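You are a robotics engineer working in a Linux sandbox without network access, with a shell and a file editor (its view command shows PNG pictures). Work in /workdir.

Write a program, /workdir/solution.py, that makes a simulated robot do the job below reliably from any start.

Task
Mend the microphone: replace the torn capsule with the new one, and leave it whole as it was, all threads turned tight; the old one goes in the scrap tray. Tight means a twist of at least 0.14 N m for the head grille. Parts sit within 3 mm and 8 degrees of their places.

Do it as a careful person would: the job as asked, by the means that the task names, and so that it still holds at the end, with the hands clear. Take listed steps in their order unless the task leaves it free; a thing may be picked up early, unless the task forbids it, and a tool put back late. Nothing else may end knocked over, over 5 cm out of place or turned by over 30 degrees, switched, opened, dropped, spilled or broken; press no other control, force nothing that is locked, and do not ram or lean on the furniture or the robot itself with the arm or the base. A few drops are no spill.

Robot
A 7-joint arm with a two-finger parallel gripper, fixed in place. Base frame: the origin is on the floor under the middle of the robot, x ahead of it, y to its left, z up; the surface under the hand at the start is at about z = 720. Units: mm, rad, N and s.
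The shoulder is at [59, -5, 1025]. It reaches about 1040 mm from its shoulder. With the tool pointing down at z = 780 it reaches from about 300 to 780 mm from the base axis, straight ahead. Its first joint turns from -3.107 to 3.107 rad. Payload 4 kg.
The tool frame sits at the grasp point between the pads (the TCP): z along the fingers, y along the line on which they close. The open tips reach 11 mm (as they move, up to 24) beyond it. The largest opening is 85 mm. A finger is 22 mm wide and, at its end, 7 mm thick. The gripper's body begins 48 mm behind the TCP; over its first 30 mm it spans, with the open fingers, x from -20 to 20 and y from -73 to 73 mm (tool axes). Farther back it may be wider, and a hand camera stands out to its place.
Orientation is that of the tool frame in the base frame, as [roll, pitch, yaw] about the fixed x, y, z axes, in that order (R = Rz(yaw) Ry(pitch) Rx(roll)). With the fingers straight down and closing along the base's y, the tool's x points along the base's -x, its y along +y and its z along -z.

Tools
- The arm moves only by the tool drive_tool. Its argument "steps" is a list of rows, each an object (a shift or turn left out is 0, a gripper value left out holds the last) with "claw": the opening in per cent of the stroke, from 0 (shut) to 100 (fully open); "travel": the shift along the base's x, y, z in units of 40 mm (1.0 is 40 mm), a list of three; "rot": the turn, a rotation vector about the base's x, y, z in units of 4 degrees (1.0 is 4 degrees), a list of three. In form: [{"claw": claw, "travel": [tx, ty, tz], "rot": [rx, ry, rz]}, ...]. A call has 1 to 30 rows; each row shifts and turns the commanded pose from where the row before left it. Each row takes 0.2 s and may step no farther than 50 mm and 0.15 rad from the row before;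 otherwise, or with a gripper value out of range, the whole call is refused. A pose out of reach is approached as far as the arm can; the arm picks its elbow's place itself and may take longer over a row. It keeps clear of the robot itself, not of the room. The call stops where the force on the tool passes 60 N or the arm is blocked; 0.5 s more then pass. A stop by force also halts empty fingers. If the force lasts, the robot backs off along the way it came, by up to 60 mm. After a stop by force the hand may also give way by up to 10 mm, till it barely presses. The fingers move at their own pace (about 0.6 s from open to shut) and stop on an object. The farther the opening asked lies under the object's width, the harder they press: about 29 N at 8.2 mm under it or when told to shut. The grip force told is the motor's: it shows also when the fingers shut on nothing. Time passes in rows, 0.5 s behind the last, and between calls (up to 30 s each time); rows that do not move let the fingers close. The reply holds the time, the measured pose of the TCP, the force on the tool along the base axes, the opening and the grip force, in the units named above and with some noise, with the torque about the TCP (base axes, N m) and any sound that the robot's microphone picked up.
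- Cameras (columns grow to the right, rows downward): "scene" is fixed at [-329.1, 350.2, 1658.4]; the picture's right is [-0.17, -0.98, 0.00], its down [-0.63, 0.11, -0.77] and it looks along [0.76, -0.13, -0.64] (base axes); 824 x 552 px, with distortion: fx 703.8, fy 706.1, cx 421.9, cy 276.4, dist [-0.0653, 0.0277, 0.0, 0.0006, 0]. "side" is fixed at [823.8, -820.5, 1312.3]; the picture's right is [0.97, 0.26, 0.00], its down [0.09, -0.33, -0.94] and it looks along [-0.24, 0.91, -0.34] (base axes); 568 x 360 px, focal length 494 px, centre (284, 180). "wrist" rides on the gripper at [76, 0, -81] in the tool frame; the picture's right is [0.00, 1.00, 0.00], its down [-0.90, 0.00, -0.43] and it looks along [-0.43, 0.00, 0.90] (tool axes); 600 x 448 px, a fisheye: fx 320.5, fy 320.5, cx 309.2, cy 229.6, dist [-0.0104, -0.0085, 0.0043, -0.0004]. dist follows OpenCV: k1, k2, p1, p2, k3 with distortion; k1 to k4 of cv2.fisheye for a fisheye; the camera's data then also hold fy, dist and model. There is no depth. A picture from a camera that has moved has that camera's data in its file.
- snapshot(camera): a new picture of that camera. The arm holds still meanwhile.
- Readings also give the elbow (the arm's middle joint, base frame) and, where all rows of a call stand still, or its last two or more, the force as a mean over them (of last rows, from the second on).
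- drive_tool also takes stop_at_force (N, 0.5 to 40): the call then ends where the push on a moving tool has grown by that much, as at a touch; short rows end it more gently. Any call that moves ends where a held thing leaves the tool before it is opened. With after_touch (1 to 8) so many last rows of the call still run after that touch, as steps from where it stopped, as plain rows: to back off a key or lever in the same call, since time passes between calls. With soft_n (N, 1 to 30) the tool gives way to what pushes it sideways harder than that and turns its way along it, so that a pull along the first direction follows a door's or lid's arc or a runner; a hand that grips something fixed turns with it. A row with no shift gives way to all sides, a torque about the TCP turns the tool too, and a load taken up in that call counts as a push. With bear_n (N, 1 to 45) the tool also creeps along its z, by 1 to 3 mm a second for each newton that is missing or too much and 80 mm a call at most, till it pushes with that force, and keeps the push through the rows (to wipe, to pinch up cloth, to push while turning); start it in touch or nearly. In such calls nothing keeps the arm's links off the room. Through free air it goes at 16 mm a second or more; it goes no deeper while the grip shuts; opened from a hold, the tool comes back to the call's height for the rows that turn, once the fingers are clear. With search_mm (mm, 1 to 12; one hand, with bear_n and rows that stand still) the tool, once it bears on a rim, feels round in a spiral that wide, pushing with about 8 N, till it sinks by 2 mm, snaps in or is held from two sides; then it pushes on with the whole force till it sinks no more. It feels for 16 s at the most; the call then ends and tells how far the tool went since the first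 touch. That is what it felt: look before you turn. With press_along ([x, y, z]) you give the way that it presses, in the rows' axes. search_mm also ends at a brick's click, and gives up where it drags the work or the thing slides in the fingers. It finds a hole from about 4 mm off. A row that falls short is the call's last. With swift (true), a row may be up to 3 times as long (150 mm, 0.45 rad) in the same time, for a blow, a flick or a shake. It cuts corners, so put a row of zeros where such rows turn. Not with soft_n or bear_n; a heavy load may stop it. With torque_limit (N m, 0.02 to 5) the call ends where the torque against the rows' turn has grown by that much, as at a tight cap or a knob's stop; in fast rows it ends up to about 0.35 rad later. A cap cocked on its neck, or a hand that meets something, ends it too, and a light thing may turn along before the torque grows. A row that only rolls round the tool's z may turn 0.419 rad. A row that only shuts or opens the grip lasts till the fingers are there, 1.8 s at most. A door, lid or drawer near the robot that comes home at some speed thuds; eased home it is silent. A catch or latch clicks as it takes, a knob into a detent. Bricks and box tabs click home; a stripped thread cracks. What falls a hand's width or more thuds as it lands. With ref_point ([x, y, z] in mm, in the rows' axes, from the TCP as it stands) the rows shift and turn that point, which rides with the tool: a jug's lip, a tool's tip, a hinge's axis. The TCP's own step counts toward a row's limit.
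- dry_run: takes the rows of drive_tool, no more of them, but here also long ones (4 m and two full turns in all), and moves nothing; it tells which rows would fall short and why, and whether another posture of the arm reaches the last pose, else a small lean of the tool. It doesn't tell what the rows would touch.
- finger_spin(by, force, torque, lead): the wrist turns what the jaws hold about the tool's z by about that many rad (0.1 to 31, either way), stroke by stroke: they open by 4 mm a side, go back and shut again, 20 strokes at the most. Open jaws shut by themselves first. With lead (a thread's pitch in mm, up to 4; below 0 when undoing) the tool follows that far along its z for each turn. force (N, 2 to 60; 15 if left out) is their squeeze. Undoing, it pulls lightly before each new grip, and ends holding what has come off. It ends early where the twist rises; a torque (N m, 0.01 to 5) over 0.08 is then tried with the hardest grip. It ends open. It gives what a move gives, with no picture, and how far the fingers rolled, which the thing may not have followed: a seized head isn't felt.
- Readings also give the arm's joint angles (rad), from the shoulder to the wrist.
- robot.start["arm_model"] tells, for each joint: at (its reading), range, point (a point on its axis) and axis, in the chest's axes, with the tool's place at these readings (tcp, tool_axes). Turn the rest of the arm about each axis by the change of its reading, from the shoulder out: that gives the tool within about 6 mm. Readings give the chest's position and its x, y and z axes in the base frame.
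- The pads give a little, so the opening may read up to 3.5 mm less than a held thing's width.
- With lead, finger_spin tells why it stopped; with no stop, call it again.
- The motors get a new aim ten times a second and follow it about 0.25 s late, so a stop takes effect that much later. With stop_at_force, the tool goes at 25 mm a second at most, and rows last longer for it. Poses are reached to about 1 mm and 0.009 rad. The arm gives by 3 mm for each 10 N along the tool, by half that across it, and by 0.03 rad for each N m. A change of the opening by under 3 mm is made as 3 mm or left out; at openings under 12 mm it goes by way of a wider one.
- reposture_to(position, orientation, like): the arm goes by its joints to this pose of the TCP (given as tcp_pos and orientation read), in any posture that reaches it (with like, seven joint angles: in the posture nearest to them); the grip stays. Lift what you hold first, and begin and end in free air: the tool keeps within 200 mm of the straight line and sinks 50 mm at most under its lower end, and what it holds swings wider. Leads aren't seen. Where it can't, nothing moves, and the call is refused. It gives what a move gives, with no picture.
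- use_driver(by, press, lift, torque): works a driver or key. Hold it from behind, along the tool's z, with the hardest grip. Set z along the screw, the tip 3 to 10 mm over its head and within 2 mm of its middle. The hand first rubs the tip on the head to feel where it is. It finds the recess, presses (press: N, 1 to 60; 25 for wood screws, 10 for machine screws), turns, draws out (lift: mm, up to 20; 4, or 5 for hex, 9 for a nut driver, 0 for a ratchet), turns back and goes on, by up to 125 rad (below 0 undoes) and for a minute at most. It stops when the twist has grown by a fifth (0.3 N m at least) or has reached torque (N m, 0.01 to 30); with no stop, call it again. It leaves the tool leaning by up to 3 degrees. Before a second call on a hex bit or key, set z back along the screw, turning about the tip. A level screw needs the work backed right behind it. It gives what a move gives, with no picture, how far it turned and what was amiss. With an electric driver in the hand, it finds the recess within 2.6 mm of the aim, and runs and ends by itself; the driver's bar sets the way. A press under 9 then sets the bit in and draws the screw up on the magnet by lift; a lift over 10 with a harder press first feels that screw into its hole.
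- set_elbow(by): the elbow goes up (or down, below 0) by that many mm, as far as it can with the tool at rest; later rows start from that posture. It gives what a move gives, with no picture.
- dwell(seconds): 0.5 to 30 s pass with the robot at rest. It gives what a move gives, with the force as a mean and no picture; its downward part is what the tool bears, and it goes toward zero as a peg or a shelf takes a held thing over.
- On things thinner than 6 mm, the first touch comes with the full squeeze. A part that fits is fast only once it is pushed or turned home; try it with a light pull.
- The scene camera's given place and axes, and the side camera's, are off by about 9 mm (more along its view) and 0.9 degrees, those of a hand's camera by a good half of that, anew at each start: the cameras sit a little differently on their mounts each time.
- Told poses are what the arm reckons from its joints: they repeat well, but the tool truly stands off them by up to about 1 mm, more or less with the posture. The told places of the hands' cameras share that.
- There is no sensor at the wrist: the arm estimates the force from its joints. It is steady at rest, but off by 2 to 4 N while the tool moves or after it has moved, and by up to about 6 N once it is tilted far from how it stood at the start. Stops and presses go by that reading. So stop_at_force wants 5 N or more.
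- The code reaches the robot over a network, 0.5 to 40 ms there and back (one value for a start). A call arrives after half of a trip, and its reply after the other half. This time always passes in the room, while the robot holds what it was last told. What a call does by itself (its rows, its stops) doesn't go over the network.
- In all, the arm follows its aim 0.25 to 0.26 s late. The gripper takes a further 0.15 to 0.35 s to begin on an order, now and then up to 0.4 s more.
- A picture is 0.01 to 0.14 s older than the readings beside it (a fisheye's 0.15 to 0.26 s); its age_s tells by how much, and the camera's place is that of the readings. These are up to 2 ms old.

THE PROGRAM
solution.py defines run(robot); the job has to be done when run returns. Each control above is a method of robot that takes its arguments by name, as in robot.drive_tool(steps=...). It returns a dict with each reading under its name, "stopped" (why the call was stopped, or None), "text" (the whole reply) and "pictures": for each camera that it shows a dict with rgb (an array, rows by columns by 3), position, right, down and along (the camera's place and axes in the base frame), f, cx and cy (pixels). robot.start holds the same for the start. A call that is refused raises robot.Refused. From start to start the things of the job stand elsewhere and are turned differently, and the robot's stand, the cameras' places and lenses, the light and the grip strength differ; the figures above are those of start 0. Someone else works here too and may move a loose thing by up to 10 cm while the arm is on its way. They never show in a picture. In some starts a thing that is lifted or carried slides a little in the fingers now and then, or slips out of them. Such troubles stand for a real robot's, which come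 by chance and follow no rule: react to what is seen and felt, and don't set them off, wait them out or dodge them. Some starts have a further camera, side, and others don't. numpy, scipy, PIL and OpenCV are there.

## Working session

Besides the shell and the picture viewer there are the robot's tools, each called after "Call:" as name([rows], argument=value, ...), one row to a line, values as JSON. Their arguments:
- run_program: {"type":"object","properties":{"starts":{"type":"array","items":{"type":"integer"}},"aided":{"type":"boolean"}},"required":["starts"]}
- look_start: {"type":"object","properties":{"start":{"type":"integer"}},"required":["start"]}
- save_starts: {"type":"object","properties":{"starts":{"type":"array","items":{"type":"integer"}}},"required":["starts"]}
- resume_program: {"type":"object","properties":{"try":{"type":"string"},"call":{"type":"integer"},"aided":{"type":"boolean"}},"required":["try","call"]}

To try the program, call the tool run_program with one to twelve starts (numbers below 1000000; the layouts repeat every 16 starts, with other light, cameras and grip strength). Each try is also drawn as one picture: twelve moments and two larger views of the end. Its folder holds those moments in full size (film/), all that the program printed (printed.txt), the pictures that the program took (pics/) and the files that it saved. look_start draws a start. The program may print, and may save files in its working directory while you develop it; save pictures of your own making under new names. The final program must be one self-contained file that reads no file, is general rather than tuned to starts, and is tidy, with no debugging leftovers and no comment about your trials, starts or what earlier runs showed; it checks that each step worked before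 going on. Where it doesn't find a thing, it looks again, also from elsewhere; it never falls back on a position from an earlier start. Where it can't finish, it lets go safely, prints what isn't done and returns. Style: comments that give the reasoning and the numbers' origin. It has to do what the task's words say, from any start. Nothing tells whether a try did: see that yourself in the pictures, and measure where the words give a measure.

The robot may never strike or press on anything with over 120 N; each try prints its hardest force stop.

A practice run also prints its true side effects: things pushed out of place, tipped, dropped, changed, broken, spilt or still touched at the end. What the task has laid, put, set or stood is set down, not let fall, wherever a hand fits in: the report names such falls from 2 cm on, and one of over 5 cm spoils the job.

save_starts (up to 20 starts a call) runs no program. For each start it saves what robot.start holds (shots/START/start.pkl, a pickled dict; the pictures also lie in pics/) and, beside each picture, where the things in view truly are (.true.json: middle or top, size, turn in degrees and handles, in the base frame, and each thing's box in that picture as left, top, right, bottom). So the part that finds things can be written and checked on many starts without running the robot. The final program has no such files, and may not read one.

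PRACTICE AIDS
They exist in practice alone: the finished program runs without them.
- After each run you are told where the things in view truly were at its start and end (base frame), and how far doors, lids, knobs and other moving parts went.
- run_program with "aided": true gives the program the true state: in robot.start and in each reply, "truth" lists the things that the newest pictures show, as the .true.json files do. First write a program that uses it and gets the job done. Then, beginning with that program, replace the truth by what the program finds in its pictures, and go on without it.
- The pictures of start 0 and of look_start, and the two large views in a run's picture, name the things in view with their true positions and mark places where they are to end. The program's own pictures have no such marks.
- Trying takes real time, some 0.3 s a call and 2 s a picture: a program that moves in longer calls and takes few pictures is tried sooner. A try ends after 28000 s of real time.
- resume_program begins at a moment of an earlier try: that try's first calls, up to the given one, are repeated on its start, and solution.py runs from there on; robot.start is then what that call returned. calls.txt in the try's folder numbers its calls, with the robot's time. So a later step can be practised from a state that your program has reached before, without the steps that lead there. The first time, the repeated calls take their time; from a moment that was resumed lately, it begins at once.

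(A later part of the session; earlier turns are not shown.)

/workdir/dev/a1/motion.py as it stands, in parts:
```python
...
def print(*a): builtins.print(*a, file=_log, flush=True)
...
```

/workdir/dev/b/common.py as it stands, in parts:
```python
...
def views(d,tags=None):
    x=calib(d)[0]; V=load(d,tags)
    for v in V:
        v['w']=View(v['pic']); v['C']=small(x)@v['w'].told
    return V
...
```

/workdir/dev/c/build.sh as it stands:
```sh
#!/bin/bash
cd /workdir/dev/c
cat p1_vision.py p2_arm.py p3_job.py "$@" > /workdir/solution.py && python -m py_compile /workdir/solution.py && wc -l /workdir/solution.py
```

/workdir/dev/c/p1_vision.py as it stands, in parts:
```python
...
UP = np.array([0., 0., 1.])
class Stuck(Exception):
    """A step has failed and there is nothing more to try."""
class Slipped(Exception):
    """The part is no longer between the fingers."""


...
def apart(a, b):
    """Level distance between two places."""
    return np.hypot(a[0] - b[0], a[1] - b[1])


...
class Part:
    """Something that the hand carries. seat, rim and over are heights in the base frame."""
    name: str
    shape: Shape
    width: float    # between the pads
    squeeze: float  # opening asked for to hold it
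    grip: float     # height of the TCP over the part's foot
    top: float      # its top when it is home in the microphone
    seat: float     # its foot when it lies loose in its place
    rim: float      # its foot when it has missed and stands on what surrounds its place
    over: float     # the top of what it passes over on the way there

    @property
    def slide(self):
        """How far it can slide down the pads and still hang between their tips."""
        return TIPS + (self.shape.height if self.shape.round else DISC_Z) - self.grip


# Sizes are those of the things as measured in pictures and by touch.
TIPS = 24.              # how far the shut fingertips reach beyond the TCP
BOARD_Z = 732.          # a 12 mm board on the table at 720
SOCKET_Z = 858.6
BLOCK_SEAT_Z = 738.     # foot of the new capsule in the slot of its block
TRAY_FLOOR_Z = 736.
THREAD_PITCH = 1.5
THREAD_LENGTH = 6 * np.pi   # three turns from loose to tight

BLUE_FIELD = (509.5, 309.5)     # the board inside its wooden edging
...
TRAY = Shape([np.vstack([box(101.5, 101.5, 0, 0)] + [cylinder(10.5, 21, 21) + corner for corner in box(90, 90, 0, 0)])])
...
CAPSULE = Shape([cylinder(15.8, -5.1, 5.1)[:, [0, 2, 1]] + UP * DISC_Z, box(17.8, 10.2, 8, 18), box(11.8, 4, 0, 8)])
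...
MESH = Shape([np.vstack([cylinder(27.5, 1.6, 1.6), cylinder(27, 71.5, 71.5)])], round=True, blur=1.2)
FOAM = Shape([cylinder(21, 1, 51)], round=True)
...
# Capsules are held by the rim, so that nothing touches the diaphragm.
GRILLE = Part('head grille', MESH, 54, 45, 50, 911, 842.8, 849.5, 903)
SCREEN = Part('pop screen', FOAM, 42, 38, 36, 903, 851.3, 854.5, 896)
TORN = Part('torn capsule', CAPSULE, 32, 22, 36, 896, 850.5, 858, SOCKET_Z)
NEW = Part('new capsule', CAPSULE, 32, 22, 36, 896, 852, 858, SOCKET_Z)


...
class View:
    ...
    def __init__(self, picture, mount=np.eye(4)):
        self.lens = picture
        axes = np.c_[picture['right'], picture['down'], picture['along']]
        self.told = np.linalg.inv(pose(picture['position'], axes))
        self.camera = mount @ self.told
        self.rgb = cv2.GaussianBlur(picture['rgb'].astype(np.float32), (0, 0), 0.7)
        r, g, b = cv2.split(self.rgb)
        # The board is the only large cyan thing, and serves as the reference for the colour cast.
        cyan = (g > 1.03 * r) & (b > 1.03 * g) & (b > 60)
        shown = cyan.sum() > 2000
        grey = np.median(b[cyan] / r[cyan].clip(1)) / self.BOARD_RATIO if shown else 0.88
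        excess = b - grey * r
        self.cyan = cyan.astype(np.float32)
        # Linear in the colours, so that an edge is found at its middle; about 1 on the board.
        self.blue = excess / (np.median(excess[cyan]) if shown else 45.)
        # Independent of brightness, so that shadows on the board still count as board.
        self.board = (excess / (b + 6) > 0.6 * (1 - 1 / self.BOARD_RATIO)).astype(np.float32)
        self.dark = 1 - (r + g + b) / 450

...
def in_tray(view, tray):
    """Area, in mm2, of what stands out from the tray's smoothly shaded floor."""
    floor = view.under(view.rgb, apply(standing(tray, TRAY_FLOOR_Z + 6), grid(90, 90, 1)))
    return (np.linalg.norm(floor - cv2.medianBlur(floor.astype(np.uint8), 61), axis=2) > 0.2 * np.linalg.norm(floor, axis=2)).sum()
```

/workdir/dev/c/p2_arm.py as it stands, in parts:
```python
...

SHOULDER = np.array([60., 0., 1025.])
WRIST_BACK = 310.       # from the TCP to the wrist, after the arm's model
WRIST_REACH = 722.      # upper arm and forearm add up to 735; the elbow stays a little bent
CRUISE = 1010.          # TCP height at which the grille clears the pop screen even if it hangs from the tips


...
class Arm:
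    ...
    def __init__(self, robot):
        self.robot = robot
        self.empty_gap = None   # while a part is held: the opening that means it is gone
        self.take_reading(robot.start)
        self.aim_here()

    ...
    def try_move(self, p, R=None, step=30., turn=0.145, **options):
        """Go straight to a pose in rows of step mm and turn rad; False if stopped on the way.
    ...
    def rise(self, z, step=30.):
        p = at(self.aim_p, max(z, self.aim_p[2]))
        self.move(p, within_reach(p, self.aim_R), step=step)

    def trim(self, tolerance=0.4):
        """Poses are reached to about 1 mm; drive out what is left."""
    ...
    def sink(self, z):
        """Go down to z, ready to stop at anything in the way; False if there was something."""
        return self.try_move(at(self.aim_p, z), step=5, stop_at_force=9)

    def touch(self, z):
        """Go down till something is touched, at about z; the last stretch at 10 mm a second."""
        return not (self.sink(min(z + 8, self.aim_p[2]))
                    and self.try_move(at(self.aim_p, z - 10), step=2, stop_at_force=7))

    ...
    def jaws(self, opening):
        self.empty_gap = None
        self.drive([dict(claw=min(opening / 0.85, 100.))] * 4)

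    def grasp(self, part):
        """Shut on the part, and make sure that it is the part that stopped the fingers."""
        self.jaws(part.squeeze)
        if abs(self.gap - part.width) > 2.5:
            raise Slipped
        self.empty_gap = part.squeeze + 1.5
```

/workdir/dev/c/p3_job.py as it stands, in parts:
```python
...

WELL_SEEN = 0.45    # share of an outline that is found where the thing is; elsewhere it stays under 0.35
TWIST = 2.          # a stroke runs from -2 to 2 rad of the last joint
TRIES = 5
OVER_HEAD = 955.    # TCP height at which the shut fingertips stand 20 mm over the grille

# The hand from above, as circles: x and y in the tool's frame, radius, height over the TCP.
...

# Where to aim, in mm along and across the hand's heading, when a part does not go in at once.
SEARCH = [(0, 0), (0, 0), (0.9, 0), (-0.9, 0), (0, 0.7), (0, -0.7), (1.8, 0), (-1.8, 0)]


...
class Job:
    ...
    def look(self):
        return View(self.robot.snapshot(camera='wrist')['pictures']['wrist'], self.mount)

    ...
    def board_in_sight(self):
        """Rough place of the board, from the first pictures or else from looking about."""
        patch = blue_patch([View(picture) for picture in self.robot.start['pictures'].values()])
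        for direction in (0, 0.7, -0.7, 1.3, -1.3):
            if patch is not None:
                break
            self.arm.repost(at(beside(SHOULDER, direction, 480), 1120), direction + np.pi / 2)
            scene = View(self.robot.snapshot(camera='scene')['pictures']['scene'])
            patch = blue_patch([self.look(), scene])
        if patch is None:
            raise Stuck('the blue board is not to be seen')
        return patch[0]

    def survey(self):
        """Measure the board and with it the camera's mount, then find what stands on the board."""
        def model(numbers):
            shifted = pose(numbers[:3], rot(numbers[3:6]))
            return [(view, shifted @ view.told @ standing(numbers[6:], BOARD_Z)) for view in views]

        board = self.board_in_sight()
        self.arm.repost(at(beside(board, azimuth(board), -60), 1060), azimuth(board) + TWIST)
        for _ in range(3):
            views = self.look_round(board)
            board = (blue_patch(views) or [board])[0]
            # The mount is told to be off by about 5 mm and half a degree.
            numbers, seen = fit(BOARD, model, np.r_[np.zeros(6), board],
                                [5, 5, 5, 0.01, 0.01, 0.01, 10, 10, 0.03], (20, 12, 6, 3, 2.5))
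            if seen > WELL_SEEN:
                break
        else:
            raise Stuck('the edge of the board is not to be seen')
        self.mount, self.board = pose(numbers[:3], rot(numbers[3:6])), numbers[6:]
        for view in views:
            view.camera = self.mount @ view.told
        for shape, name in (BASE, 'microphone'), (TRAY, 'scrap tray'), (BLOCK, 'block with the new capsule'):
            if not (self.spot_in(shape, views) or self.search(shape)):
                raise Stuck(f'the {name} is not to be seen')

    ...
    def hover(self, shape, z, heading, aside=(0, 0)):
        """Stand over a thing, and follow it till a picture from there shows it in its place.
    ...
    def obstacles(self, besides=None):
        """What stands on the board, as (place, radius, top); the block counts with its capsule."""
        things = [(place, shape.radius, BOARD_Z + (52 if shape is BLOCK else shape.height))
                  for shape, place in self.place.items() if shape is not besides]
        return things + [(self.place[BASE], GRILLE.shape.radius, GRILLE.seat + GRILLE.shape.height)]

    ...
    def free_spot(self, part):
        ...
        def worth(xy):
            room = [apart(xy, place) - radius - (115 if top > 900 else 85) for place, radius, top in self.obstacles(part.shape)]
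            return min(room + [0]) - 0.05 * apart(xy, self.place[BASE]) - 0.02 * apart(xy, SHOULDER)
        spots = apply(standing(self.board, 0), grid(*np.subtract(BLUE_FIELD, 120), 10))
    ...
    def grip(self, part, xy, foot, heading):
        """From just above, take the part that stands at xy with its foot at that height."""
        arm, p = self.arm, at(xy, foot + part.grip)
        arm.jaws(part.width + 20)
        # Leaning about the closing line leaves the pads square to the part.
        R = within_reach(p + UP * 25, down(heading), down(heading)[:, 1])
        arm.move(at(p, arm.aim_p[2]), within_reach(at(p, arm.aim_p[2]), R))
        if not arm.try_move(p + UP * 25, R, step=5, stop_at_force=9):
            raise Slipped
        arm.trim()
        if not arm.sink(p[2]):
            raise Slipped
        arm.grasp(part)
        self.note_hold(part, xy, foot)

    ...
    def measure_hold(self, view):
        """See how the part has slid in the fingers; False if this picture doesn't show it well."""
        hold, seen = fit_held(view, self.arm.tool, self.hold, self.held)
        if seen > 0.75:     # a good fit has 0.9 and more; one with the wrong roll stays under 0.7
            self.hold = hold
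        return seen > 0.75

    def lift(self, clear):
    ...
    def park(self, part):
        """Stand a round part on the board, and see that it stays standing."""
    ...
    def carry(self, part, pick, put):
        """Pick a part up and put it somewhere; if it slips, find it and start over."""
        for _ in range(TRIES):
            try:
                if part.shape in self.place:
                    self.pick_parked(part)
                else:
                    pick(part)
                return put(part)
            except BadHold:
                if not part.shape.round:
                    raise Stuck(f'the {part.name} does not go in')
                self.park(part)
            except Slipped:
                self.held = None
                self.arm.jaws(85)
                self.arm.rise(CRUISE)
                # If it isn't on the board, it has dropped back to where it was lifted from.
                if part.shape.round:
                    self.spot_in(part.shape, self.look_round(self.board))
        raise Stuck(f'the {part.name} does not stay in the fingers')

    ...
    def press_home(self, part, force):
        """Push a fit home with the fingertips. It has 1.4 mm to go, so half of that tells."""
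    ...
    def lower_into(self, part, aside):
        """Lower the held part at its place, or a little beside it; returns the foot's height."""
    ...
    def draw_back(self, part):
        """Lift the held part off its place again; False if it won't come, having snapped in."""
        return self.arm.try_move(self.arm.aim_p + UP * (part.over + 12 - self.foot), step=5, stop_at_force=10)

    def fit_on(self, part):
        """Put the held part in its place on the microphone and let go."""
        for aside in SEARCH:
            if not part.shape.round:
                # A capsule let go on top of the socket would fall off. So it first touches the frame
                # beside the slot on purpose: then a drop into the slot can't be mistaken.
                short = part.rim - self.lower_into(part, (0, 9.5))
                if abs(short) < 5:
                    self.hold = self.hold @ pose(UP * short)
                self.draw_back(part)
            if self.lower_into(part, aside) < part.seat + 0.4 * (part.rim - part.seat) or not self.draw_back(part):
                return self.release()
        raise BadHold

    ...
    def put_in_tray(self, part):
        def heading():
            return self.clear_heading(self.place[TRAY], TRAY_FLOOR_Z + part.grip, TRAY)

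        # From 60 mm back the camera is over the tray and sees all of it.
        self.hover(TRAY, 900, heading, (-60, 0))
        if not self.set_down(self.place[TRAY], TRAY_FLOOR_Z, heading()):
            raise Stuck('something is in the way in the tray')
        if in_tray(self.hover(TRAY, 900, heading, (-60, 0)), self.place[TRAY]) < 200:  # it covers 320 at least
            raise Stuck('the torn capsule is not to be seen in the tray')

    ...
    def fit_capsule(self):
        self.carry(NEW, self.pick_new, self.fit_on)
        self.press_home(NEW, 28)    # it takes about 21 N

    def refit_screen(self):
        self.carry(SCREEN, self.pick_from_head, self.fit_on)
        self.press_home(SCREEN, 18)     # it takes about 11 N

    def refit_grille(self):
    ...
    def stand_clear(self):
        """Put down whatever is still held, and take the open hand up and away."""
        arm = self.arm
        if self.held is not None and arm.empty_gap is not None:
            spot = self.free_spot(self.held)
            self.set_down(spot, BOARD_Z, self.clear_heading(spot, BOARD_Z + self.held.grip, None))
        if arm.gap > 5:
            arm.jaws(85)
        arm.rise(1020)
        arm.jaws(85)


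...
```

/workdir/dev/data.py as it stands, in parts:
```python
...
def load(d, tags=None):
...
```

```bash
cd /workdir/dev/c; python - <<'E'
import re
p=open('p1_vision.py').read()
p=p.replace('''    """Something that the hand carries. seat, rim and over are heights in the base frame."""''','''    """Something that the hand carries. From top on, the figures are heights in the base frame."""''')
p=p.replace('''    rim: float      # its foot when it has missed and stands on what surrounds its place
''','''    inside: float   # a foot that is felt lower than this has gone in
    rim: float      # its foot when it has missed and stands on what surrounds its place
''')
p=p.replace('''GRILLE = Part('head grille', MESH, 54, 45, 50, 911, 842.8, 849.5, 903)
SCREEN = Part('pop screen', FOAM, 42, 38, 36, 903, 851.3, 854.5, 896)
TORN = Part('torn capsule', CAPSULE, 32, 22, 36, 896, 850.5, 858, SOCKET_Z)
NEW = Part('new capsule', CAPSULE, 32, 22, 36, 896, 852, 858, SOCKET_Z)
''','''# Inside lies midway between seat and rim; higher for the grille, which may rest on its thread's first turn.
GRILLE = Part('head grille', MESH, width=54, squeeze=45, grip=50, top=911, seat=842.8, inside=847.5, rim=849.5, over=903)
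SCREEN = Part('pop screen', FOAM, width=42, squeeze=38, grip=36, top=903, seat=851.3, inside=852.6, rim=854.5, over=896)
NEW = Part('new capsule', CAPSULE, width=32, squeeze=22, grip=36, top=896, seat=852, inside=854.4, rim=858, over=SOCKET_Z)
TORN = replace(NEW, name='torn capsule', seat=850.5)    # it is found pushed home
''')
open('p1_vision.py','w').write(p)
p=open('p3_job.py').read()
p=p.replace('''                return put(part)
            except BadHold:
                if not part.shape.round:
                    raise Stuck(f'the {part.name} does not go in')
                self.park(part)
            except Slipped:''','''                try:
                    return put(part)
                except BadHold:
                    if not part.shape.round:
                        raise Stuck(f'the {part.name} does not go in')
                    self.park(part)     # to take it afresh
            except Slipped:''')
p=p.replace('''            if self.lower_into(part, aside) < part.seat + 0.4 * (part.rim - part.seat) or not self.draw_back(part):''','''            if self.lower_into(part, aside) < part.inside or not self.draw_back(part):''')
open('p3_job.py','w').write(p)
E
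./build.sh debug.py; cat rep.py; ls /workdir; ls /workdir/runs 2>/dev/null | tail -3
```

```text
1094 /workdir/solution.py
import sys,glob,re,os
for d in sorted(sum([glob.glob('/workdir/runs/%s*'%p) for p in sys.argv[1:]],[]),key=lambda d:(d.split('/')[-1][:3],int(d.split('start')[-1]))):
    if not os.path.exists(d+'/log.txt'): continue
    L=open(d+'/log.txt').read().split('\n'); o=[]
    for i,l in enumerate(L):
        m=re.search(r'> lower_into (\w+) \w+ \((.*?)\) foot ([\d.]+)',l)
        if m: o.append('%s%s:%s'%(m[1][0],'' if m[2] in('0, 0','0, 9.5') else '('+m[2]+')',m[3][1:]))
        m=re.search(r'> feel_top (\w+) \w+ ([\d.]+) ref ([\d.]+)',l)
        if m: o.append('%+.1f'%(float(m[2])-float(m[3])))
        m=re.search(r'> fit_held \[(.*)\] \[(.*)\] ([\d.]+)',l)
        if m:
            x=[round(float(v),1) for v in m[1].split()]; r=[round(float(v)) for v in m[2].split()]
            if max(map(abs,x))>1.6 or max(map(abs,r))>2 or float(m[3])<.85: o.append(('H%s%s/%s'%(x,r,m[3])).replace(' ',''))
        if '> search' in l: o.append('search:'+l.split()[-1])
        if '   !' in l: o.append(l.strip())
        if 'sound' in l and 'click' not in l: o.append('SND@'+l.split()[0])
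        if 'Traceback' in l: o.append('CRASH')
        m=re.search(r'> stroke ([\d.-]+) False',l)
        if m: o.append('s'+m[1])
    t=[l for l in L if re.match(r' *\d+ t\d',l)]
    fm=max(max(abs(float(v)) for v in re.search(r'F \[(.*?)\]',l)[1].split()[:2]) for l in t)
    print(d.split('/')[-1],t[-1].split()[1],'Fxy%.0f'%fm,*o,'' if 'mended' in open(d+'/printed.txt').read() else 'NOT DONE')
__pycache__
dev
pics
runs
shots
solution.py
start0
v
033_start82
034_start1
034_start7
```

Call:
run_program(starts=[83,84,85,86,87,88,89,90,91,92,93,94], aided=false)

```text
start 83: the program ran to its end; ended at 651 s after 332 calls; force stops 0; side effects: none; picture: runs/035_start83/film.png
truly, at the start (base frame, mm): capsule middle [653.0, 73.0, 761.0], turned -45.0 degrees; head grille middle [568.0, 200.0, 875.0], turned -45.0 degrees; scrap tray top [469.0, 363.0, 736.0], turned -45.0 degrees
truly, at the end (base frame, mm): capsule middle [568.0, 200.0, 873.0], turned -45.0 degrees; head grille middle [568.0, 200.0, 875.0], turned -111.0 degrees; torn capsule middle [468.0, 363.0, 759.0], turned -49.0 degrees; scrap tray top [469.0, 363.0, 736.0], turned -45.0 degrees; announcer microphone middle [568.0, 200.0, 795.0], turned -45.0 degrees; blue work board middle [547.0, 179.0, 733.0], turned -45.0 degrees; scrap tray middle [469.0, 363.0, 743.0], turned -45.0 degrees; microphone leaflet middle [755.0, 491.0, 853.0], turned -27.0 degrees
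The microphone is mended.

start 84: the program ran to its end; ended at 667 s after 335 calls; force stops 0; side effects: none; picture: runs/035_start84/film.png
truly, at the start (base frame, mm): capsule middle [759.0, -33.0, 761.0], turned -45.0 degrees; head grille middle [674.0, 94.0, 875.0], turned -45.0 degrees; scrap tray top [575.0, 257.0, 736.0], turned -45.0 degrees; scrap tray middle [575.0, 257.0, 743.0], turned -45.0 degrees; announcer microphone middle [674.0, 94.0, 795.0], turned -45.0 degrees; blue work board middle [653.0, 73.0, 733.0], turned -45.0 degrees
truly, at the end (base frame, mm): capsule middle [675.0, 95.0, 873.0], turned -46.0 degrees; head grille middle [675.0, 95.0, 875.0], turned -101.0 degrees; torn capsule middle [575.0, 258.0, 759.0], turned -63.0 degrees; scrap tray top [576.0, 257.0, 736.0], turned -45.0 degrees; announcer microphone middle [675.0, 95.0, 795.0], turned -45.0 degrees; blue work board middle [653.0, 73.0, 733.0], turned -45.0 degrees; scrap tray middle [576.0, 257.0, 743.0], turned -45.0 degrees; microphone leaflet middle [951.0, 239.0, 853.0], turned -52.0 degrees
The microphone is mended.

start 85: the program ran to its end; ended at 668 s after 333 calls; force stops 0; side effects: none; picture: runs/035_start85/film.png
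truly, at the start (base frame, mm): capsule middle [463.0, -460.0, 761.0], turned -90.0 degrees; head grille middle [493.0, -310.0, 875.0], turned -90.0 degrees; scrap tray top [538.0, -125.0, 736.0], turned -90.0 degrees; announcer microphone middle [493.0, -310.0, 795.0], turned -90.0 degrees
truly, at the end (base frame, mm): capsule middle [494.0, -311.0, 873.0], turned -91.0 degrees; head grille middle [494.0, -311.0, 875.0], turned -146.0 degrees; torn capsule middle [539.0, -126.0, 759.0], turned -105.0 degrees; scrap tray top [538.0, -125.0, 736.0], turned -90.0 degrees; announcer microphone middle [494.0, -311.0, 795.0], turned -90.0 degrees; blue work board middle [463.0, -310.0, 733.0], turned -90.0 degrees; scrap tray middle [538.0, -125.0, 743.0], turned -90.0 degrees; microphone leaflet middle [817.0, -315.0, 853.0], turned -98.0 degrees
The microphone is mended.

start 86: the program ran to its end; ended at 645 s after 326 calls; force stops 0; side effects: none; picture: runs/035_start86/film.png
truly, at the start (base frame, mm): capsule middle [723.0, 2.0, 761.0], turned -45.0 degrees; head grille middle [638.0, 130.0, 875.0], turned -45.0 degrees; scrap tray top [539.0, 292.0, 736.0], turned -45.0 degrees
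truly, at the end (base frame, mm): capsule middle [639.0, 129.0, 873.0], turned -46.0 degrees; head grille middle [639.0, 129.0, 875.0], turned -104.0 degrees; torn capsule middle [539.0, 294.0, 759.0], turned -59.0 degrees; scrap tray top [540.0, 292.0, 736.0], turned -45.0 degrees; announcer microphone middle [639.0, 129.0, 795.0], turned -45.0 degrees; blue work board middle [617.0, 108.0, 733.0], turned -45.0 degrees; scrap tray middle [540.0, 292.0, 743.0], turned -45.0 degrees; microphone leaflet middle [902.0, 335.0, 853.0], turned -51.0 degrees
The microphone is mended.

start 87: the program ran to its end; ended at 670 s after 339 calls; force stops 0; side effects: none; picture: runs/035_start87/film.png
truly, at the start (base frame, mm): capsule middle [723.0, 73.0, 761.0], turned -45.0 degrees; head grille middle [639.0, 200.0, 875.0], turned -45.0 degrees; scrap tray top [540.0, 363.0, 736.0], turned -45.0 degrees; scrap tray middle [540.0, 363.0, 743.0], turned -45.0 degrees; announcer microphone middle [639.0, 200.0, 795.0], turned -45.0 degrees; blue work board middle [617.0, 179.0, 733.0], turned -45.0 degrees; microphone leaflet middle [782.0, 423.0, 853.0], turned -45.0 degrees
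truly, at the end (base frame, mm): capsule middle [640.0, 201.0, 873.0], turned -45.0 degrees; head grille middle [640.0, 201.0, 875.0], turned -102.0 degrees; torn capsule middle [540.0, 364.0, 759.0], turned -53.0 degrees; scrap tray top [540.0, 363.0, 736.0], turned -45.0 degrees; announcer microphone middle [640.0, 201.0, 795.0], turned -45.0 degrees; blue work board middle [618.0, 179.0, 733.0], turned -45.0 degrees; microphone leaflet middle [782.0, 423.0, 853.0], turned -45.0 degrees; scrap tray middle [540.0, 363.0, 743.0], turned -45.0 degrees
The microphone is mended.

start 88: the program ran to its end; ended at 633 s after 319 calls; force stops 0; side effects: none; picture: runs/035_start88/film.png
truly, at the start (base frame, mm): capsule middle [688.0, 179.0, 761.0], turned -45.0 degrees; head grille middle [603.0, 306.0, 875.0], turned -45.0 degrees; scrap tray top [504.0, 469.0, 736.0], turned -45.0 degrees; announcer microphone middle [603.0, 306.0, 795.0], turned -45.0 degrees; blue work board middle [582.0, 285.0, 733.0], turned -45.0 degrees; scrap tray middle [504.0, 469.0, 743.0], turned -45.0 degrees
truly, at the end (base frame, mm): capsule middle [603.0, 305.0, 873.0], turned -46.0 degrees; head grille middle [603.0, 305.0, 875.0], turned -117.0 degrees; torn capsule middle [505.0, 468.0, 759.0], turned -43.0 degrees; scrap tray top [505.0, 469.0, 736.0], turned -45.0 degrees; announcer microphone middle [603.0, 305.0, 795.0], turned -45.0 degrees; blue work board middle [582.0, 285.0, 733.0], turned -45.0 degrees; scrap tray middle [505.0, 469.0, 743.0], turned -45.0 degrees; microphone leaflet middle [844.0, 457.0, 853.0], turned -49.0 degrees
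The microphone is mended.

start 89: the program ran to its end; ended at 670 s after 329 calls; force stops 0; side effects: none; picture: runs/035_start89/film.png
truly, at the start (base frame, mm): capsule middle [723.0, 214.0, 761.0], turned -45.0 degrees; head grille middle [638.0, 342.0, 875.0], turned -45.0 degrees; scrap tray top [539.0, 504.0, 736.0], turned -45.0 degrees
truly, at the end (base frame, mm): capsule middle [638.0, 341.0, 873.0], turned -45.0 degrees; head grille middle [638.0, 341.0, 875.0], turned -120.0 degrees; torn capsule middle [540.0, 504.0, 759.0], turned -43.0 degrees; scrap tray top [540.0, 504.0, 736.0], turned -45.0 degrees; announcer microphone middle [638.0, 341.0, 795.0], turned -45.0 degrees; blue work board middle [617.0, 320.0, 733.0], turned -45.0 degrees; scrap tray middle [540.0, 504.0, 743.0], turned -45.0 degrees; microphone leaflet middle [819.0, 583.0, 853.0], turned -54.0 degrees
The microphone is mended.

start 90: the program ran to its end; ended at 714 s after 356 calls; force stops 0; side effects: none; picture: runs/035_start90/film.png
truly, at the start (base frame, mm): capsule middle [759.0, 37.0, 761.0], turned -45.0 degrees; head grille middle [674.0, 165.0, 875.0], turned -45.0 degrees; scrap tray top [575.0, 327.0, 736.0], turned -45.0 degrees
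truly, at the end (base frame, mm): capsule middle [674.0, 165.0, 873.0], turned -45.0 degrees; head grille middle [674.0, 165.0, 875.0], turned -98.0 degrees; torn capsule middle [575.0, 328.0, 759.0], turned -58.0 degrees; scrap tray top [575.0, 328.0, 736.0], turned -45.0 degrees; announcer microphone middle [674.0, 165.0, 795.0], turned -45.0 degrees; blue work board middle [653.0, 144.0, 733.0], turned -45.0 degrees; scrap tray middle [575.0, 328.0, 743.0], turned -45.0 degrees; microphone leaflet middle [900.0, 330.0, 853.0], turned -42.0 degrees
The microphone is mended.

start 91: the program ran to its end; ended at 659 s after 331 calls; force stops 0; side effects: none; picture: runs/035_start91/film.png
truly, at the start (base frame, mm): capsule middle [653.0, 73.0, 761.0], turned -45.0 degrees; head grille middle [568.0, 200.0, 875.0], turned -45.0 degrees; scrap tray top [469.0, 363.0, 736.0], turned -45.0 degrees
truly, at the end (base frame, mm): capsule middle [567.0, 200.0, 873.0], turned -45.0 degrees; head grille middle [567.0, 200.0, 875.0], turned -114.0 degrees; torn capsule middle [469.0, 362.0, 759.0], turned -47.0 degrees; scrap tray top [468.0, 363.0, 736.0], turned -45.0 degrees; announcer microphone middle [567.0, 200.0, 795.0], turned -45.0 degrees; blue work board middle [546.0, 179.0, 733.0], turned -45.0 degrees; scrap tray middle [468.0, 363.0, 743.0], turned -45.0 degrees; microphone leaflet middle [826.0, 411.0, 853.0], turned -31.0 degrees
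The microphone is mended.

start 92: the program ran to its end; ended at 654 s after 330 calls; force stops 0; side effects: none; picture: runs/035_start92/film.png
truly, at the start (base frame, mm): capsule middle [688.0, 108.0, 761.0], turned -45.0 degrees; head grille middle [603.0, 235.0, 875.0], turned -45.0 degrees; scrap tray top [504.0, 398.0, 736.0], turned -45.0 degrees
truly, at the end (base frame, mm): capsule middle [604.0, 236.0, 873.0], turned -45.0 degrees; head grille middle [604.0, 236.0, 875.0], turned -104.0 degrees; torn capsule middle [507.0, 397.0, 759.0], turned -48.0 degrees; scrap tray top [505.0, 399.0, 736.0], turned -45.0 degrees; announcer microphone middle [604.0, 236.0, 795.0], turned -45.0 degrees; blue work board middle [582.0, 214.0, 733.0], turned -45.0 degrees; scrap tray middle [505.0, 399.0, 743.0], turned -45.0 degrees; microphone leaflet middle [864.0, 397.0, 853.0], turned -41.0 degrees
The microphone is mended.

start 93: the program ran to its end; ended at 660 s after 340 calls; force stops 0; side effects: none; picture: runs/035_start93/film.png
truly, at the start (base frame, mm): capsule middle [759.0, 108.0, 761.0], turned -45.0 degrees; head grille middle [674.0, 236.0, 875.0], turned -45.0 degrees; scrap tray top [575.0, 398.0, 736.0], turned -45.0 degrees; announcer microphone middle [674.0, 236.0, 795.0], turned -45.0 degrees; scrap tray middle [575.0, 398.0, 743.0], turned -45.0 degrees; blue work board middle [653.0, 214.0, 733.0], turned -45.0 degrees
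truly, at the end (base frame, mm): capsule middle [675.0, 236.0, 873.0], turned -45.0 degrees; head grille middle [675.0, 236.0, 875.0], turned -112.0 degrees; torn capsule middle [575.0, 398.0, 759.0], turned -52.0 degrees; scrap tray top [576.0, 399.0, 736.0], turned -45.0 degrees; announcer microphone middle [675.0, 236.0, 795.0], turned -45.0 degrees; blue work board middle [653.0, 215.0, 733.0], turned -45.0 degrees; scrap tray middle [576.0, 399.0, 743.0], turned -45.0 degrees; microphone leaflet middle [856.0, 468.0, 853.0], turned -42.0 degrees
The microphone is mended.

start 94: the program ran to its end; ended at 651 s after 330 calls; force stops 0; side effects: none; picture: runs/035_start94/film.png
truly, at the start (base frame, mm): capsule middle [723.0, 144.0, 761.0], turned -45.0 degrees; head grille middle [638.0, 271.0, 875.0], turned -45.0 degrees; scrap tray top [539.0, 434.0, 736.0], turned -45.0 degrees
truly, at the end (base frame, mm): capsule middle [638.0, 271.0, 873.0], turned -46.0 degrees; head grille middle [638.0, 271.0, 875.0], turned -114.0 degrees; torn capsule middle [540.0, 434.0, 759.0], turned -47.0 degrees; scrap tray top [540.0, 434.0, 736.0], turned -45.0 degrees; announcer microphone middle [638.0, 271.0, 795.0], turned -45.0 degrees; blue work board middle [617.0, 250.0, 733.0], turned -45.0 degrees; scrap tray middle [540.0, 434.0, 743.0], turned -45.0 degrees; microphone leaflet middle [894.0, 457.0, 853.0], turned -48.0 degrees
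The microphone is mended.
```

```bash
cd /workdir/dev/c; python rep.py 035
```

```text
035_start83 t651 Fxy7 H[-0.2,-3.1,-0.2][0,7]/0.90 n:56.4 n:52.2 +1.3 +0.1 p:51.4 +1.2 +0.0 h:42.6 s0.64 s0.00 +0.1 
035_start84 t666 Fxy5 n:57.6 n:52.0 +1.2 +0.0 p:51.2 +1.1 -0.1 h:42.5 s0.62 s0.10 +0.0 
035_start85 t668 Fxy6 n:57.1 n:52.1 +1.3 +0.0 p:51.7 +1.0 -0.2 h:42.7 s0.65 s0.14 +0.0 
035_start86 t646 Fxy6 n:57.3 n:52.1 +1.3 +0.1 p:51.2 +1.2 -0.2 H[-0.3,0.5,8.2][0,0]/1.00 h:44.0 s0.75 s0.24 +0.0 
035_start87 t670 Fxy5 n:57.2 n:56.1 n:58.0 n:52.1 +1.1 +0.0 p:51.2 +0.9 -0.2 h:43.1 s0.67 s0.01 -0.4 
035_start88 t633 Fxy7 n:57.4 n:51.9 +1.0 -0.2 p:51.4 +1.1 +0.0 h:42.9 s0.78 s0.04 -0.1 
035_start89 t670 Fxy5 n:57.5 n:51.9 +1.3 +0.1 p:51.4 +1.4 +0.1 h:43.0 s0.85 s0.04 -0.2 
035_start90 t714 Fxy8 n:57.4 n:52.0 +1.2 -0.1 p:51.4 +1.4 +0.1 search:True h:42.6 s0.70 s0.19 -0.1 
035_start91 t659 Fxy6 n:57.4 n:51.8 +1.1 -0.1 p:51.1 +1.2 -0.4 h:42.9 s0.65 s0.04 +0.1 
035_start92 t654 Fxy8 n:57.7 n:51.5 +1.4 +0.1 p:51.3 +1.4 +0.2 h:42.7 s0.97 s0.01 +0.2 
035_start93 t660 Fxy6 n:57.4 n:51.9 +0.9 -0.1 p:51.3 +1.1 +0.0 h:42.9 s0.66 s0.00 +0.0 
035_start94 t651 Fxy6 n:57.2 n:52.2 +1.2 +0.0 p:51.4 +0.9 +0.2 h:42.5 s0.62 s0.10 -0.1 
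```

View /workdir/runs/035_start90/film.png

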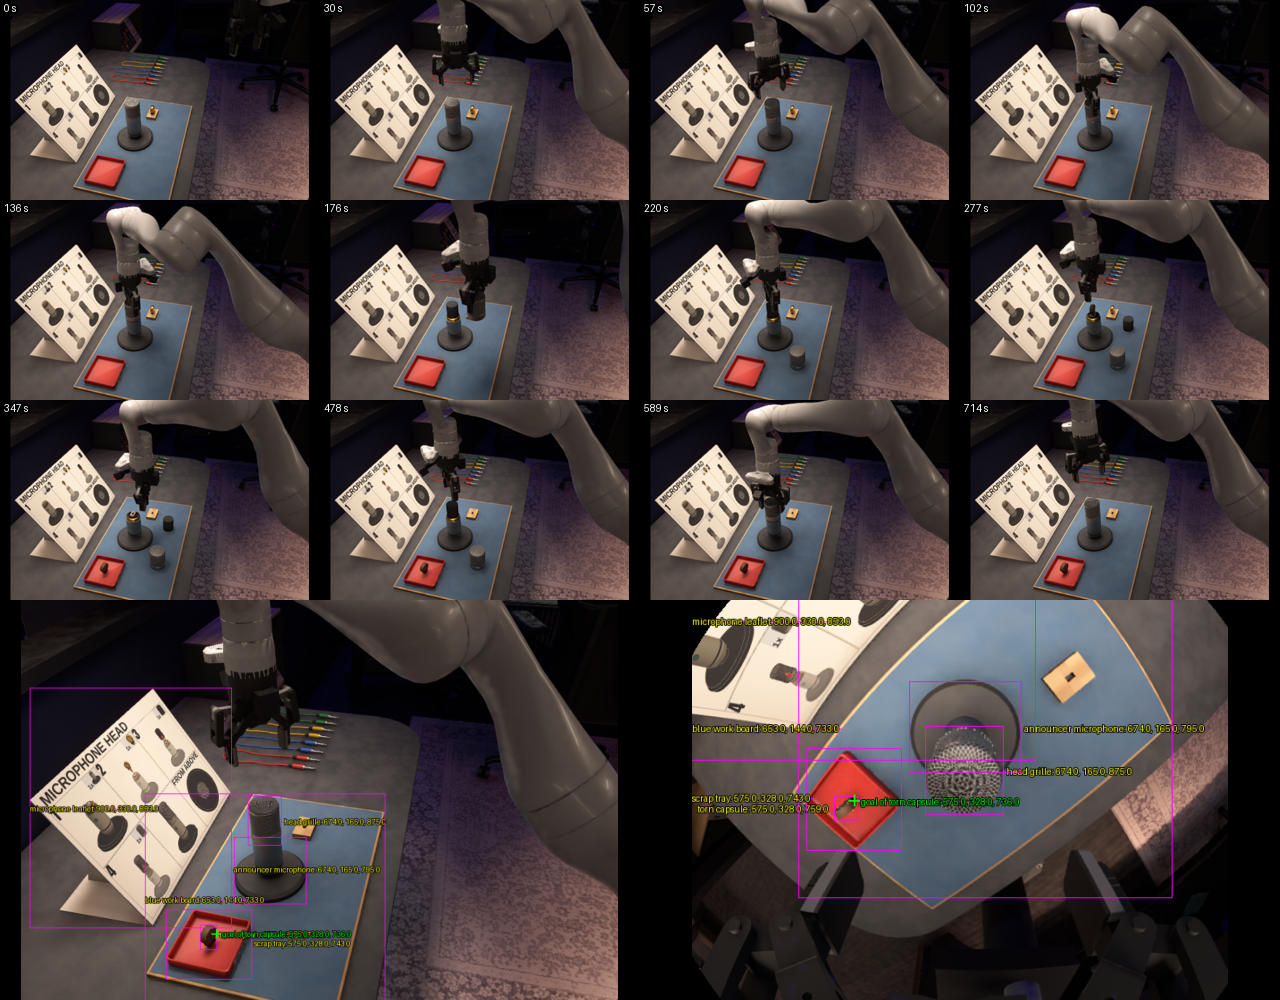

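View /workdir/start0/pics/000_scene.png

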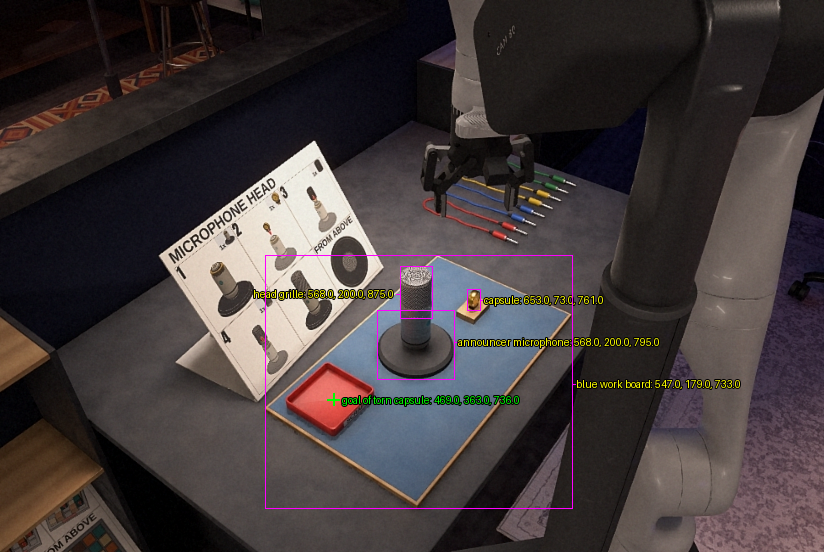

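```bash
cd /workdir/runs; for d in 032_start*; do echo -n "$d: "; python - "$d" <<'E'
import sys,json
v=json.load(open(sys.argv[1]+'/views.json'))
out=[];last=None
for x in v:
    g=[t for t in x['truth'] if t['name']=='head grille']
    if g:
        s=(int(g[0]['centre'][2]),int(g[0]['yaw']))
        if last is None or abs(s[1]-last[1])>4: out.append('z%d/%d'%s); last=s
t=[ (int(t['centre'][2]),int(t['yaw'])) for x in v for t in x['truth'] if t['name']=='torn capsule'][:1]
p=[ (int(t['centre'][2]),int(t['yaw'])) for x in v for t in x['truth'] if t['name']=='pop screen']
print(*out,'torn',t,'screen',p[0],p[-1])
E
done; python - <<'E'
import json
v=json.load(open('/workdir/runs/032_start70/views.json')) if __import__('os').path.exists('/workdir/runs/032_start70/views.json') else None
if v:
    seen={}
    for x in v:
        for t in x['truth']: seen.setdefault(t['name'],t)
    for t in seen.values(): print(t)
E
```

```text
032_start61: z875/-45 z768/-71 z991/-108 torn [(873, -45)] screen (877, -45) (877, -52)
032_start71: z875/-45 z768/-76 z991/-112 torn [(873, -45)] screen (877, -45) (877, -45)
032_start72: z875/-45 z768/-83 z991/-118 torn [(873, -45)] screen (877, -45) (877, -44)
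032_start73: z875/-45 z768/-86 z991/-126 torn [(873, -45)] screen (877, -45) (877, -48)
032_start74: z875/-45 z768/-73 z991/-103 torn [(873, -45)] screen (877, -45) (877, -46)
032_start75: z875/-45 z768/-86 z991/-112 torn [(873, -45)] screen (877, -45) (877, -45)
032_start76: z875/-45 z768/-84 z991/-112 torn [(873, -45)] screen (877, -45) (877, -48)
032_start77: z875/-45 z768/-75 z991/-113 torn [(873, -45)] screen (877, -45) (877, -45)
032_start78: z875/-45 z768/-85 z991/-114 torn [(873, -45)] screen (877, -45) (877, -45)
032_start79: z875/-45 z768/-72 z991/-106 torn [(873, -45)] screen (877, -45) (877, -46)
032_start80: z875/-45 z768/-84 z991/-110 torn [(873, -45)] screen (877, -45) (877, -48)
032_start82: z875/-45 z768/-80 z991/-113 torn [(873, -45)] screen (877, -45) (877, -46)
```

```bash
cd /workdir/runs; grep -l -E "SLIP|Slipped" */log.txt */printed.txt 2>/dev/null | head -20; echo; grep -h -B6 -A3 "SLIP" $(grep -l "SLIP" */log.txt | head -3) | cut -c1-230 | head -50
```

```text
(no output)
```

```bash
cd /workdir/dev/c; python rep.py 029 030 031 032 | grep -o -E "^0[0-9]+_start[0-9]+|H\[[^ ]*|search:[A-Za-z]+|! .*" | tr '\n' ' ' | sed 's/ 0\([0-9][0-9]_\)/\n0\1/g' | grep " " | head -50
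```

```text
030_start48 H[0.3,-3.5,-0.4][0,7]/0.95
030_start49 H[-0.4,0.2,-0.0][0,3]/1.00
030_start51 search:True
030_start54 H[0.1,0.1,1.8][0,0]/1.00
031_start59 H[-0.6,-3.0,3.4][0,5]/0.92
031_start61 search:True H[0.4,-1.8,26.2][0,0]/0.58 H[-0.1,-1.8,18.7][0,0]/0.47 H[0.8,-0.9,24.6][0,0]/0.59 H[1.9,-0.4,22.3][0,0]/0.70 H[1.5,-0.2,15.7][0,0]/0.04 ! lower_into Stuck('the head grille or its place is not to be seen') NOT DONE
031_start64 H[-0.0,0.4,-0.0][0,0]/0.83
031_start67 H[-0.3,0.6,-0.0][0,3]/0.95
031_start68 H[-0.1,-1.9,-0.0][0,0]/1.00
031_start69 H[4.7,0.7,4.9][0,0]/0.78
031_start70 search:True
032_start61 search:True
032_start73 H[2.0,0.5,0.0][0,0]/0.98
032_start74 H[-0.3,0.2,-0.0][0,3]/0.92
032_start79 H[-0.5,1.4,3.6][1,-3]/0.95
032_start80 H[-0.1,-0.0,-0.0][0,3]/0.97 H[0.2,-1.9,-0.2][0,4]/0.95
032_start82 
```

```bash
cd /workdir/runs; ls | sed 's/_start.*//' | sort | uniq -c | tr '\n' ' '; echo; grep -l -i -E "slip|left the tool|leaves" */calls.txt */printed.txt */log.txt 2>/dev/null | head; ls 035_start83; head -5 035_start83/calls.txt | cut -c1-200; df -h /workdir | tail -1
```

```text
      1 002       1 003       1 004       1 005       1 006       1 007       1 008       1 009       1 010       1 011       1 012       1 013       1 014       1 015       1 016       1 017       1 018       1 019       1 020       1 021       6 022       6 023       8 024      12 025       1 026      12 027       6 028      12 029      12 030      12 031      12 032       5 033       2 034      12 035 
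024_start10/log.txt
calls.txt
film
film.png
log.txt
pics
printed.txt
solution.py
views.json
1 2.6 s reposture_to
2 3.7 s drive_tool
3 5.2 s drive_tool
4 6.4 s drive_tool
5 6.4 s snapshot
/dev/vda        252G  4.6G   77G   6% /
```

```bash
cd /workdir/runs; grep -i -n -B8 -A6 -E "slip|left the tool|leaves" 024_start10/log.txt | cut -c1-260 | head -50; tail -3 024_start10/printed.txt
```

```text
7-  32 grip       t62 [673.9, 164.2, 889.5] e [-0.1 -0.8 -0.4] h -1.74 F [ 0.3 -0.8  0.4] Mz 0.04 g 54.2 q3 0.93 q7 -1.62  
8-  34 turned     t69 [673.7, 164.8, 890.5] e [-0.3 -0.2 -0.4] h 2.26 F [-1.5  0.5  1.6] Mz 0.0 g 54.2 q3 0.11 q7 2.05  
9-  39 grip       t82 [674.2, 165.4, 890.5] e [ 0.2  0.4 -0.4] h -1.74 F [-0.4  0.3  1.1] Mz 0.0 g 53.9 q3 0.93 q7 -1.62  
10-  41 turned     t89 [674.8, 163.9, 891.2] e [ 0.8 -1.1 -0.6] h 2.27 F [ 0.1 -1.8  1.7] Mz -0.06 g 53.9 q3 0.14 q7 2.07  
11-  47 grip       t102 [674.0, 164.6, 891.7] e [ 0.  -0.4 -0.1] h -1.74 F [ 0.  -0.1 -0.4] Mz 0.02 g 53.2 q3 0.92 q7 -1.63  
12-  49 turned     t109 [673.6, 164.3, 892.3] e [-0.4 -0.7 -0.5] h 2.26 F [-1.3 -0.3  2.8] Mz 0.09 g 53.2 q3 0.13 q7 2.06  
13-  50 pull       t110 [673.6, 164.3, 894.9] e [-0.4 -0.7 -1.9] h 2.25 F [-1.6 -0.3 -0.5] Mz 0.06 g 53.2 q3 0.13 q7 2.05  
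14-     in hand gripped grille [ 0.2  0.7 12.9] tilt 0 yaw-h -108 gap 53.2
15:  52 STOP       t111 [674.0, 164.6, 967.4] e [ 0.  -0.4 -0.6] h 2.26 F [-1.3 -0.5  1.5] Mz -0.03 g 45.1 q3 0.12 q7 2.05 stopped in row 4: the held thing left the tool; the commanded pose is now the measured one 
16-     in hand lost grille [ 0.1 -0.5 88.4] tilt 0 yaw-h -103 gap 45.1
17-     in hand lost grille [ 0.1 -0.5 88.4] tilt 0 yaw-h -103 gap 45.1
18-FAIL stopped in carry
19-{'name': 'head grille', 'centre': [674.0, 165.0, 879.0], 'size': [55.0, 55.0, 73.0], 'yaw': 27.0, 'tilt': 0, 'foot_top_z': [843.0, 916.0]}
FAIL stopped in carry
{'name': 'head grille', 'centre': [674.0, 165.0, 879.0], 'size': [55.0, 55.0, 73.0], 'yaw': 27.0, 'tilt': 0, 'foot_top_z': [843.0, 916.0]}
```

```bash
cd /workdir/dev/c; cp p1_vision.py p1.bak; cp p2_arm.py p2.bak; cp p3_job.py p3.bak; python - <<'E'
def edit(f, pairs):
    p=open(f).read()
    for a,b in pairs:
        assert p.count(a)==1,(f,a,p.count(a))
        p=p.replace(a,b)
    open(f,'w').write(p)

edit('p1_vision.py',[
('''    """The part is no longer between the fingers."""
''','''    """The part is not between the fingers, or no longer."""
'''),
('''# Sizes are those of the things as measured in pictures and by touch.
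TIPS = 24.              # how far the shut fingertips reach beyond the TCP
BOARD_Z = 732.          # a 12 mm board on the table at 720
SOCKET_Z = 858.6
BLOCK_SEAT_Z = 738.     # foot of the new capsule in the slot of its block
TRAY_FLOOR_Z = 736.
THREAD_PITCH = 1.5
THREAD_LENGTH = 6 * np.pi   # three turns from loose to tight
''','''# From the robot's description.
TABLE_Z = 720.
TIPS = 24.      # how far the shut fingertips reach beyond the TCP

# All that follows are the things' own dimensions. Where they stand is found in pictures.
BOARD_Z = TABLE_Z + 12
BLOCK_SEAT_Z = BOARD_Z + 6  # foot of the new capsule in the slot of its block
TRAY_FLOOR_Z = BOARD_Z + 4
RING_Z = BOARD_Z + 118      # top of the microphone's threaded ring
SOCKET_Z = RING_Z + 8.6     # top of the frame round the capsule's slot
THREAD_PITCH = 1.5
THREAD_LENGTH = 6 * np.pi   # three turns from loose to tight
'''),
('''GRILLE = Part('head grille', MESH, width=54, squeeze=45, grip=50, top=911, seat=842.8, inside=847.5, rim=849.5, over=903)
SCREEN = Part('pop screen', FOAM, width=42, squeeze=38, grip=36, top=903, seat=851.3, inside=852.6, rim=854.5, over=896)
NEW = Part('new capsule', CAPSULE, width=32, squeeze=22, grip=36, top=896, seat=852, inside=854.4, rim=858, over=SOCKET_Z)
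TORN = replace(NEW, name='torn capsule', seat=850.5)    # it is found pushed home
''','''NEW = Part('new capsule', CAPSULE, width=32, squeeze=22, grip=36, top=RING_Z + 46,
           seat=RING_Z + 2, inside=RING_Z + 4.4, rim=RING_Z + 8, over=SOCKET_Z)
TORN = replace(NEW, name='torn capsule', seat=RING_Z + 0.5)     # it sits pushed home
SCREEN = Part('pop screen', FOAM, width=42, squeeze=38, grip=36, top=RING_Z + 53,
              seat=RING_Z + 1.3, inside=RING_Z + 2.6, rim=RING_Z + 4.5, over=NEW.top)
GRILLE = Part('head grille', MESH, width=54, squeeze=45, grip=50, top=RING_Z + 61,
              seat=RING_Z - 7.2, inside=RING_Z - 2.5, rim=RING_Z - 0.5, over=SCREEN.top)
'''),
('''# Inside lies midway between seat and rim; higher for the grille, which may rest on its thread's first turn.
''','''# The grille may come to rest a turn higher on its thread, so its mark "inside" lies near the rim.
'''),
('''        # The board is the only large cyan thing, and serves as the reference for the colour cast.
''','''        # The board is the only large cyan thing, and serves as the reference for the colour cast.
        # Where too little of it shows, the values for warm room light stand in.
'''),
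])

edit('p2_arm.py',[
('''SHOULDER = np.array([60., 0., 1025.])
''','''SHOULDER = np.array([60., 0., 1025.])   # from the robot's description
'''),
('''CRUISE = 1010.          # TCP height at which the grille clears the pop screen even if it hangs from the tips
''','''
# Heights of the TCP. When cruising, the grille clears the pop screen even if it hangs from the tips.
CRUISE = SCREEN.top + MESH.height + TIPS + 12
OVER_HEAD = GRILLE.top + TIPS + 20
'''),
('''            self.empty_gap = None
            raise Slipped
''','''            self.empty_gap = None
            raise Slipped('a part has slipped out of the fingers')
'''),
('''        if abs(self.gap - part.width) > 2.5:
            raise Slipped
''','''        if abs(self.gap - part.width) > 2.5:
            raise Slipped(f'the fingers have missed the {part.name}')
'''),
('''        """Go down to z, ready to stop at anything in the way; False if there was something."""
''','''        """Go down to z, ready to stop at anything in the way; False if there was something.

        The force reading is off by up to 4 N in motion, so no stop is set lower than 7 N.
        """
'''),
])

edit('p3_job.py',[
('''WELL_SEEN = 0.45    # share of an outline that is found where the thing is; elsewhere it stays under 0.35
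''','''WELL_SEEN = 0.45    # share of an outline to be found: half may be hidden, a third may meet edges by chance
'''),
('''OVER_HEAD = 955.    # TCP height at which the shut fingertips stand 20 mm over the grille
''',''),
('''# Where to aim, in mm along and across the hand's heading, when a part does not go in at once.
''','''# Where to aim, in mm along and across the hand's heading, when a part does not go in at once.
# The steps are under the slot's play of 1 mm, so that they can't skip it.
'''),
("direction, 480), 1120)","direction, 480), CRUISE + 110)"),
("-60), 1060)","-60), CRUISE + 50)"),
('''            room = [apart(xy, place) - radius - (115 if top > 900 else 85) for place, radius, top in self.obstacles(part.shape)]
''','''            # The open fingers reach 73 mm aside; the camera, 115 mm, can meet only the microphone.
            room = [apart(xy, place) - radius - (115 if top > RING_Z else 85)
                    for place, radius, top in self.obstacles(part.shape)]
'''),
('''        if not arm.try_move(p + UP * 25, R, step=5, stop_at_force=9):
            raise Slipped
        arm.trim()
        if not arm.sink(p[2]):
            raise Slipped
''','''        free = arm.try_move(p + UP * 25, R, step=5, stop_at_force=9)
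        if free:
            arm.trim()
        if not (free and arm.sink(p[2])):
            raise Slipped(f'the fingers do not get round the {part.name}')
'''),
('''        if seen > 0.75:     # a good fit has 0.9 and more; one with the wrong roll stays under 0.7
            self.hold = hold
        return seen > 0.75
''','''        good = seen > 0.75  # with a wrong roll, a capsule's disc and part of its saddle still fit
        if good:
            self.hold = hold
        return good
'''),
('''        # From 60 mm back the camera is over the tray and sees all of it.
        self.hover(TRAY, 900, heading, (-60, 0))
''','''        def look():
            # From 60 mm back and this high the camera is over the tray and sees all of it.
            return self.hover(TRAY, TRAY_FLOOR_Z + 165, heading, (-60, 0))

        look()
'''),
('''        if in_tray(self.hover(TRAY, 900, heading, (-60, 0)), self.place[TRAY]) < 200:  # it covers 320 at least
''','''        if in_tray(look(), self.place[TRAY]) < 200:     # seen on edge, the disc covers 32 x 10 mm
'''),
('''        self.press_home(NEW, 28)    # it takes about 21 N
''','''        self.press_home(NEW, 28)    # a plug: near the top of the 6 to 30 N that push fits take
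'''),
('''        self.press_home(SCREEN, 18)     # it takes about 11 N
''','''        self.press_home(SCREEN, 18)     # a soft sleeve: the middle of that range
'''),
('''        if arm.gap > 5:
            arm.jaws(85)
        arm.rise(1020)
''','''        if arm.gap > 5:     # shut fingertips may rest on something, and open only once they are up
            arm.jaws(85)
        arm.rise(CRUISE + 10)
'''),
])
E
./build.sh debug.py; awk 'length>125{print FILENAME": "FNR": "length}' p1_vision.py p2_arm.py p3_job.py; cd /workdir; python -c "
import importlib.util,os
os.chdir('/tmp')
s=importlib.util.spec_from_file_location('s','/workdir/solution.py');m=importlib.util.module_from_spec(s);import sys;sys.modules['s']=m;s.loader.exec_module(m)
for p in (m.NEW,m.TORN,m.SCREEN,m.GRILLE): print(p.name,p.top,p.seat,p.inside,p.rim,p.over)
print(m.CRUISE,m.OVER_HEAD)"; python -m pyflakes dev/c/../../solution.py 2>&1 | head
```

```text
1114 /workdir/solution.py
p1_vision.py: 372: 127
p1_vision.py: 385: 131
new capsule 896.0 852.0 854.4 858.0 858.6
torn capsule 896.0 850.5 854.4 858.0 858.6
pop screen 903.0 851.3 852.6 854.5 896.0
head grille 911.0 842.8 847.5 849.5 903.0
1010.5 955.0
python3.13: No module named pyflakes
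```

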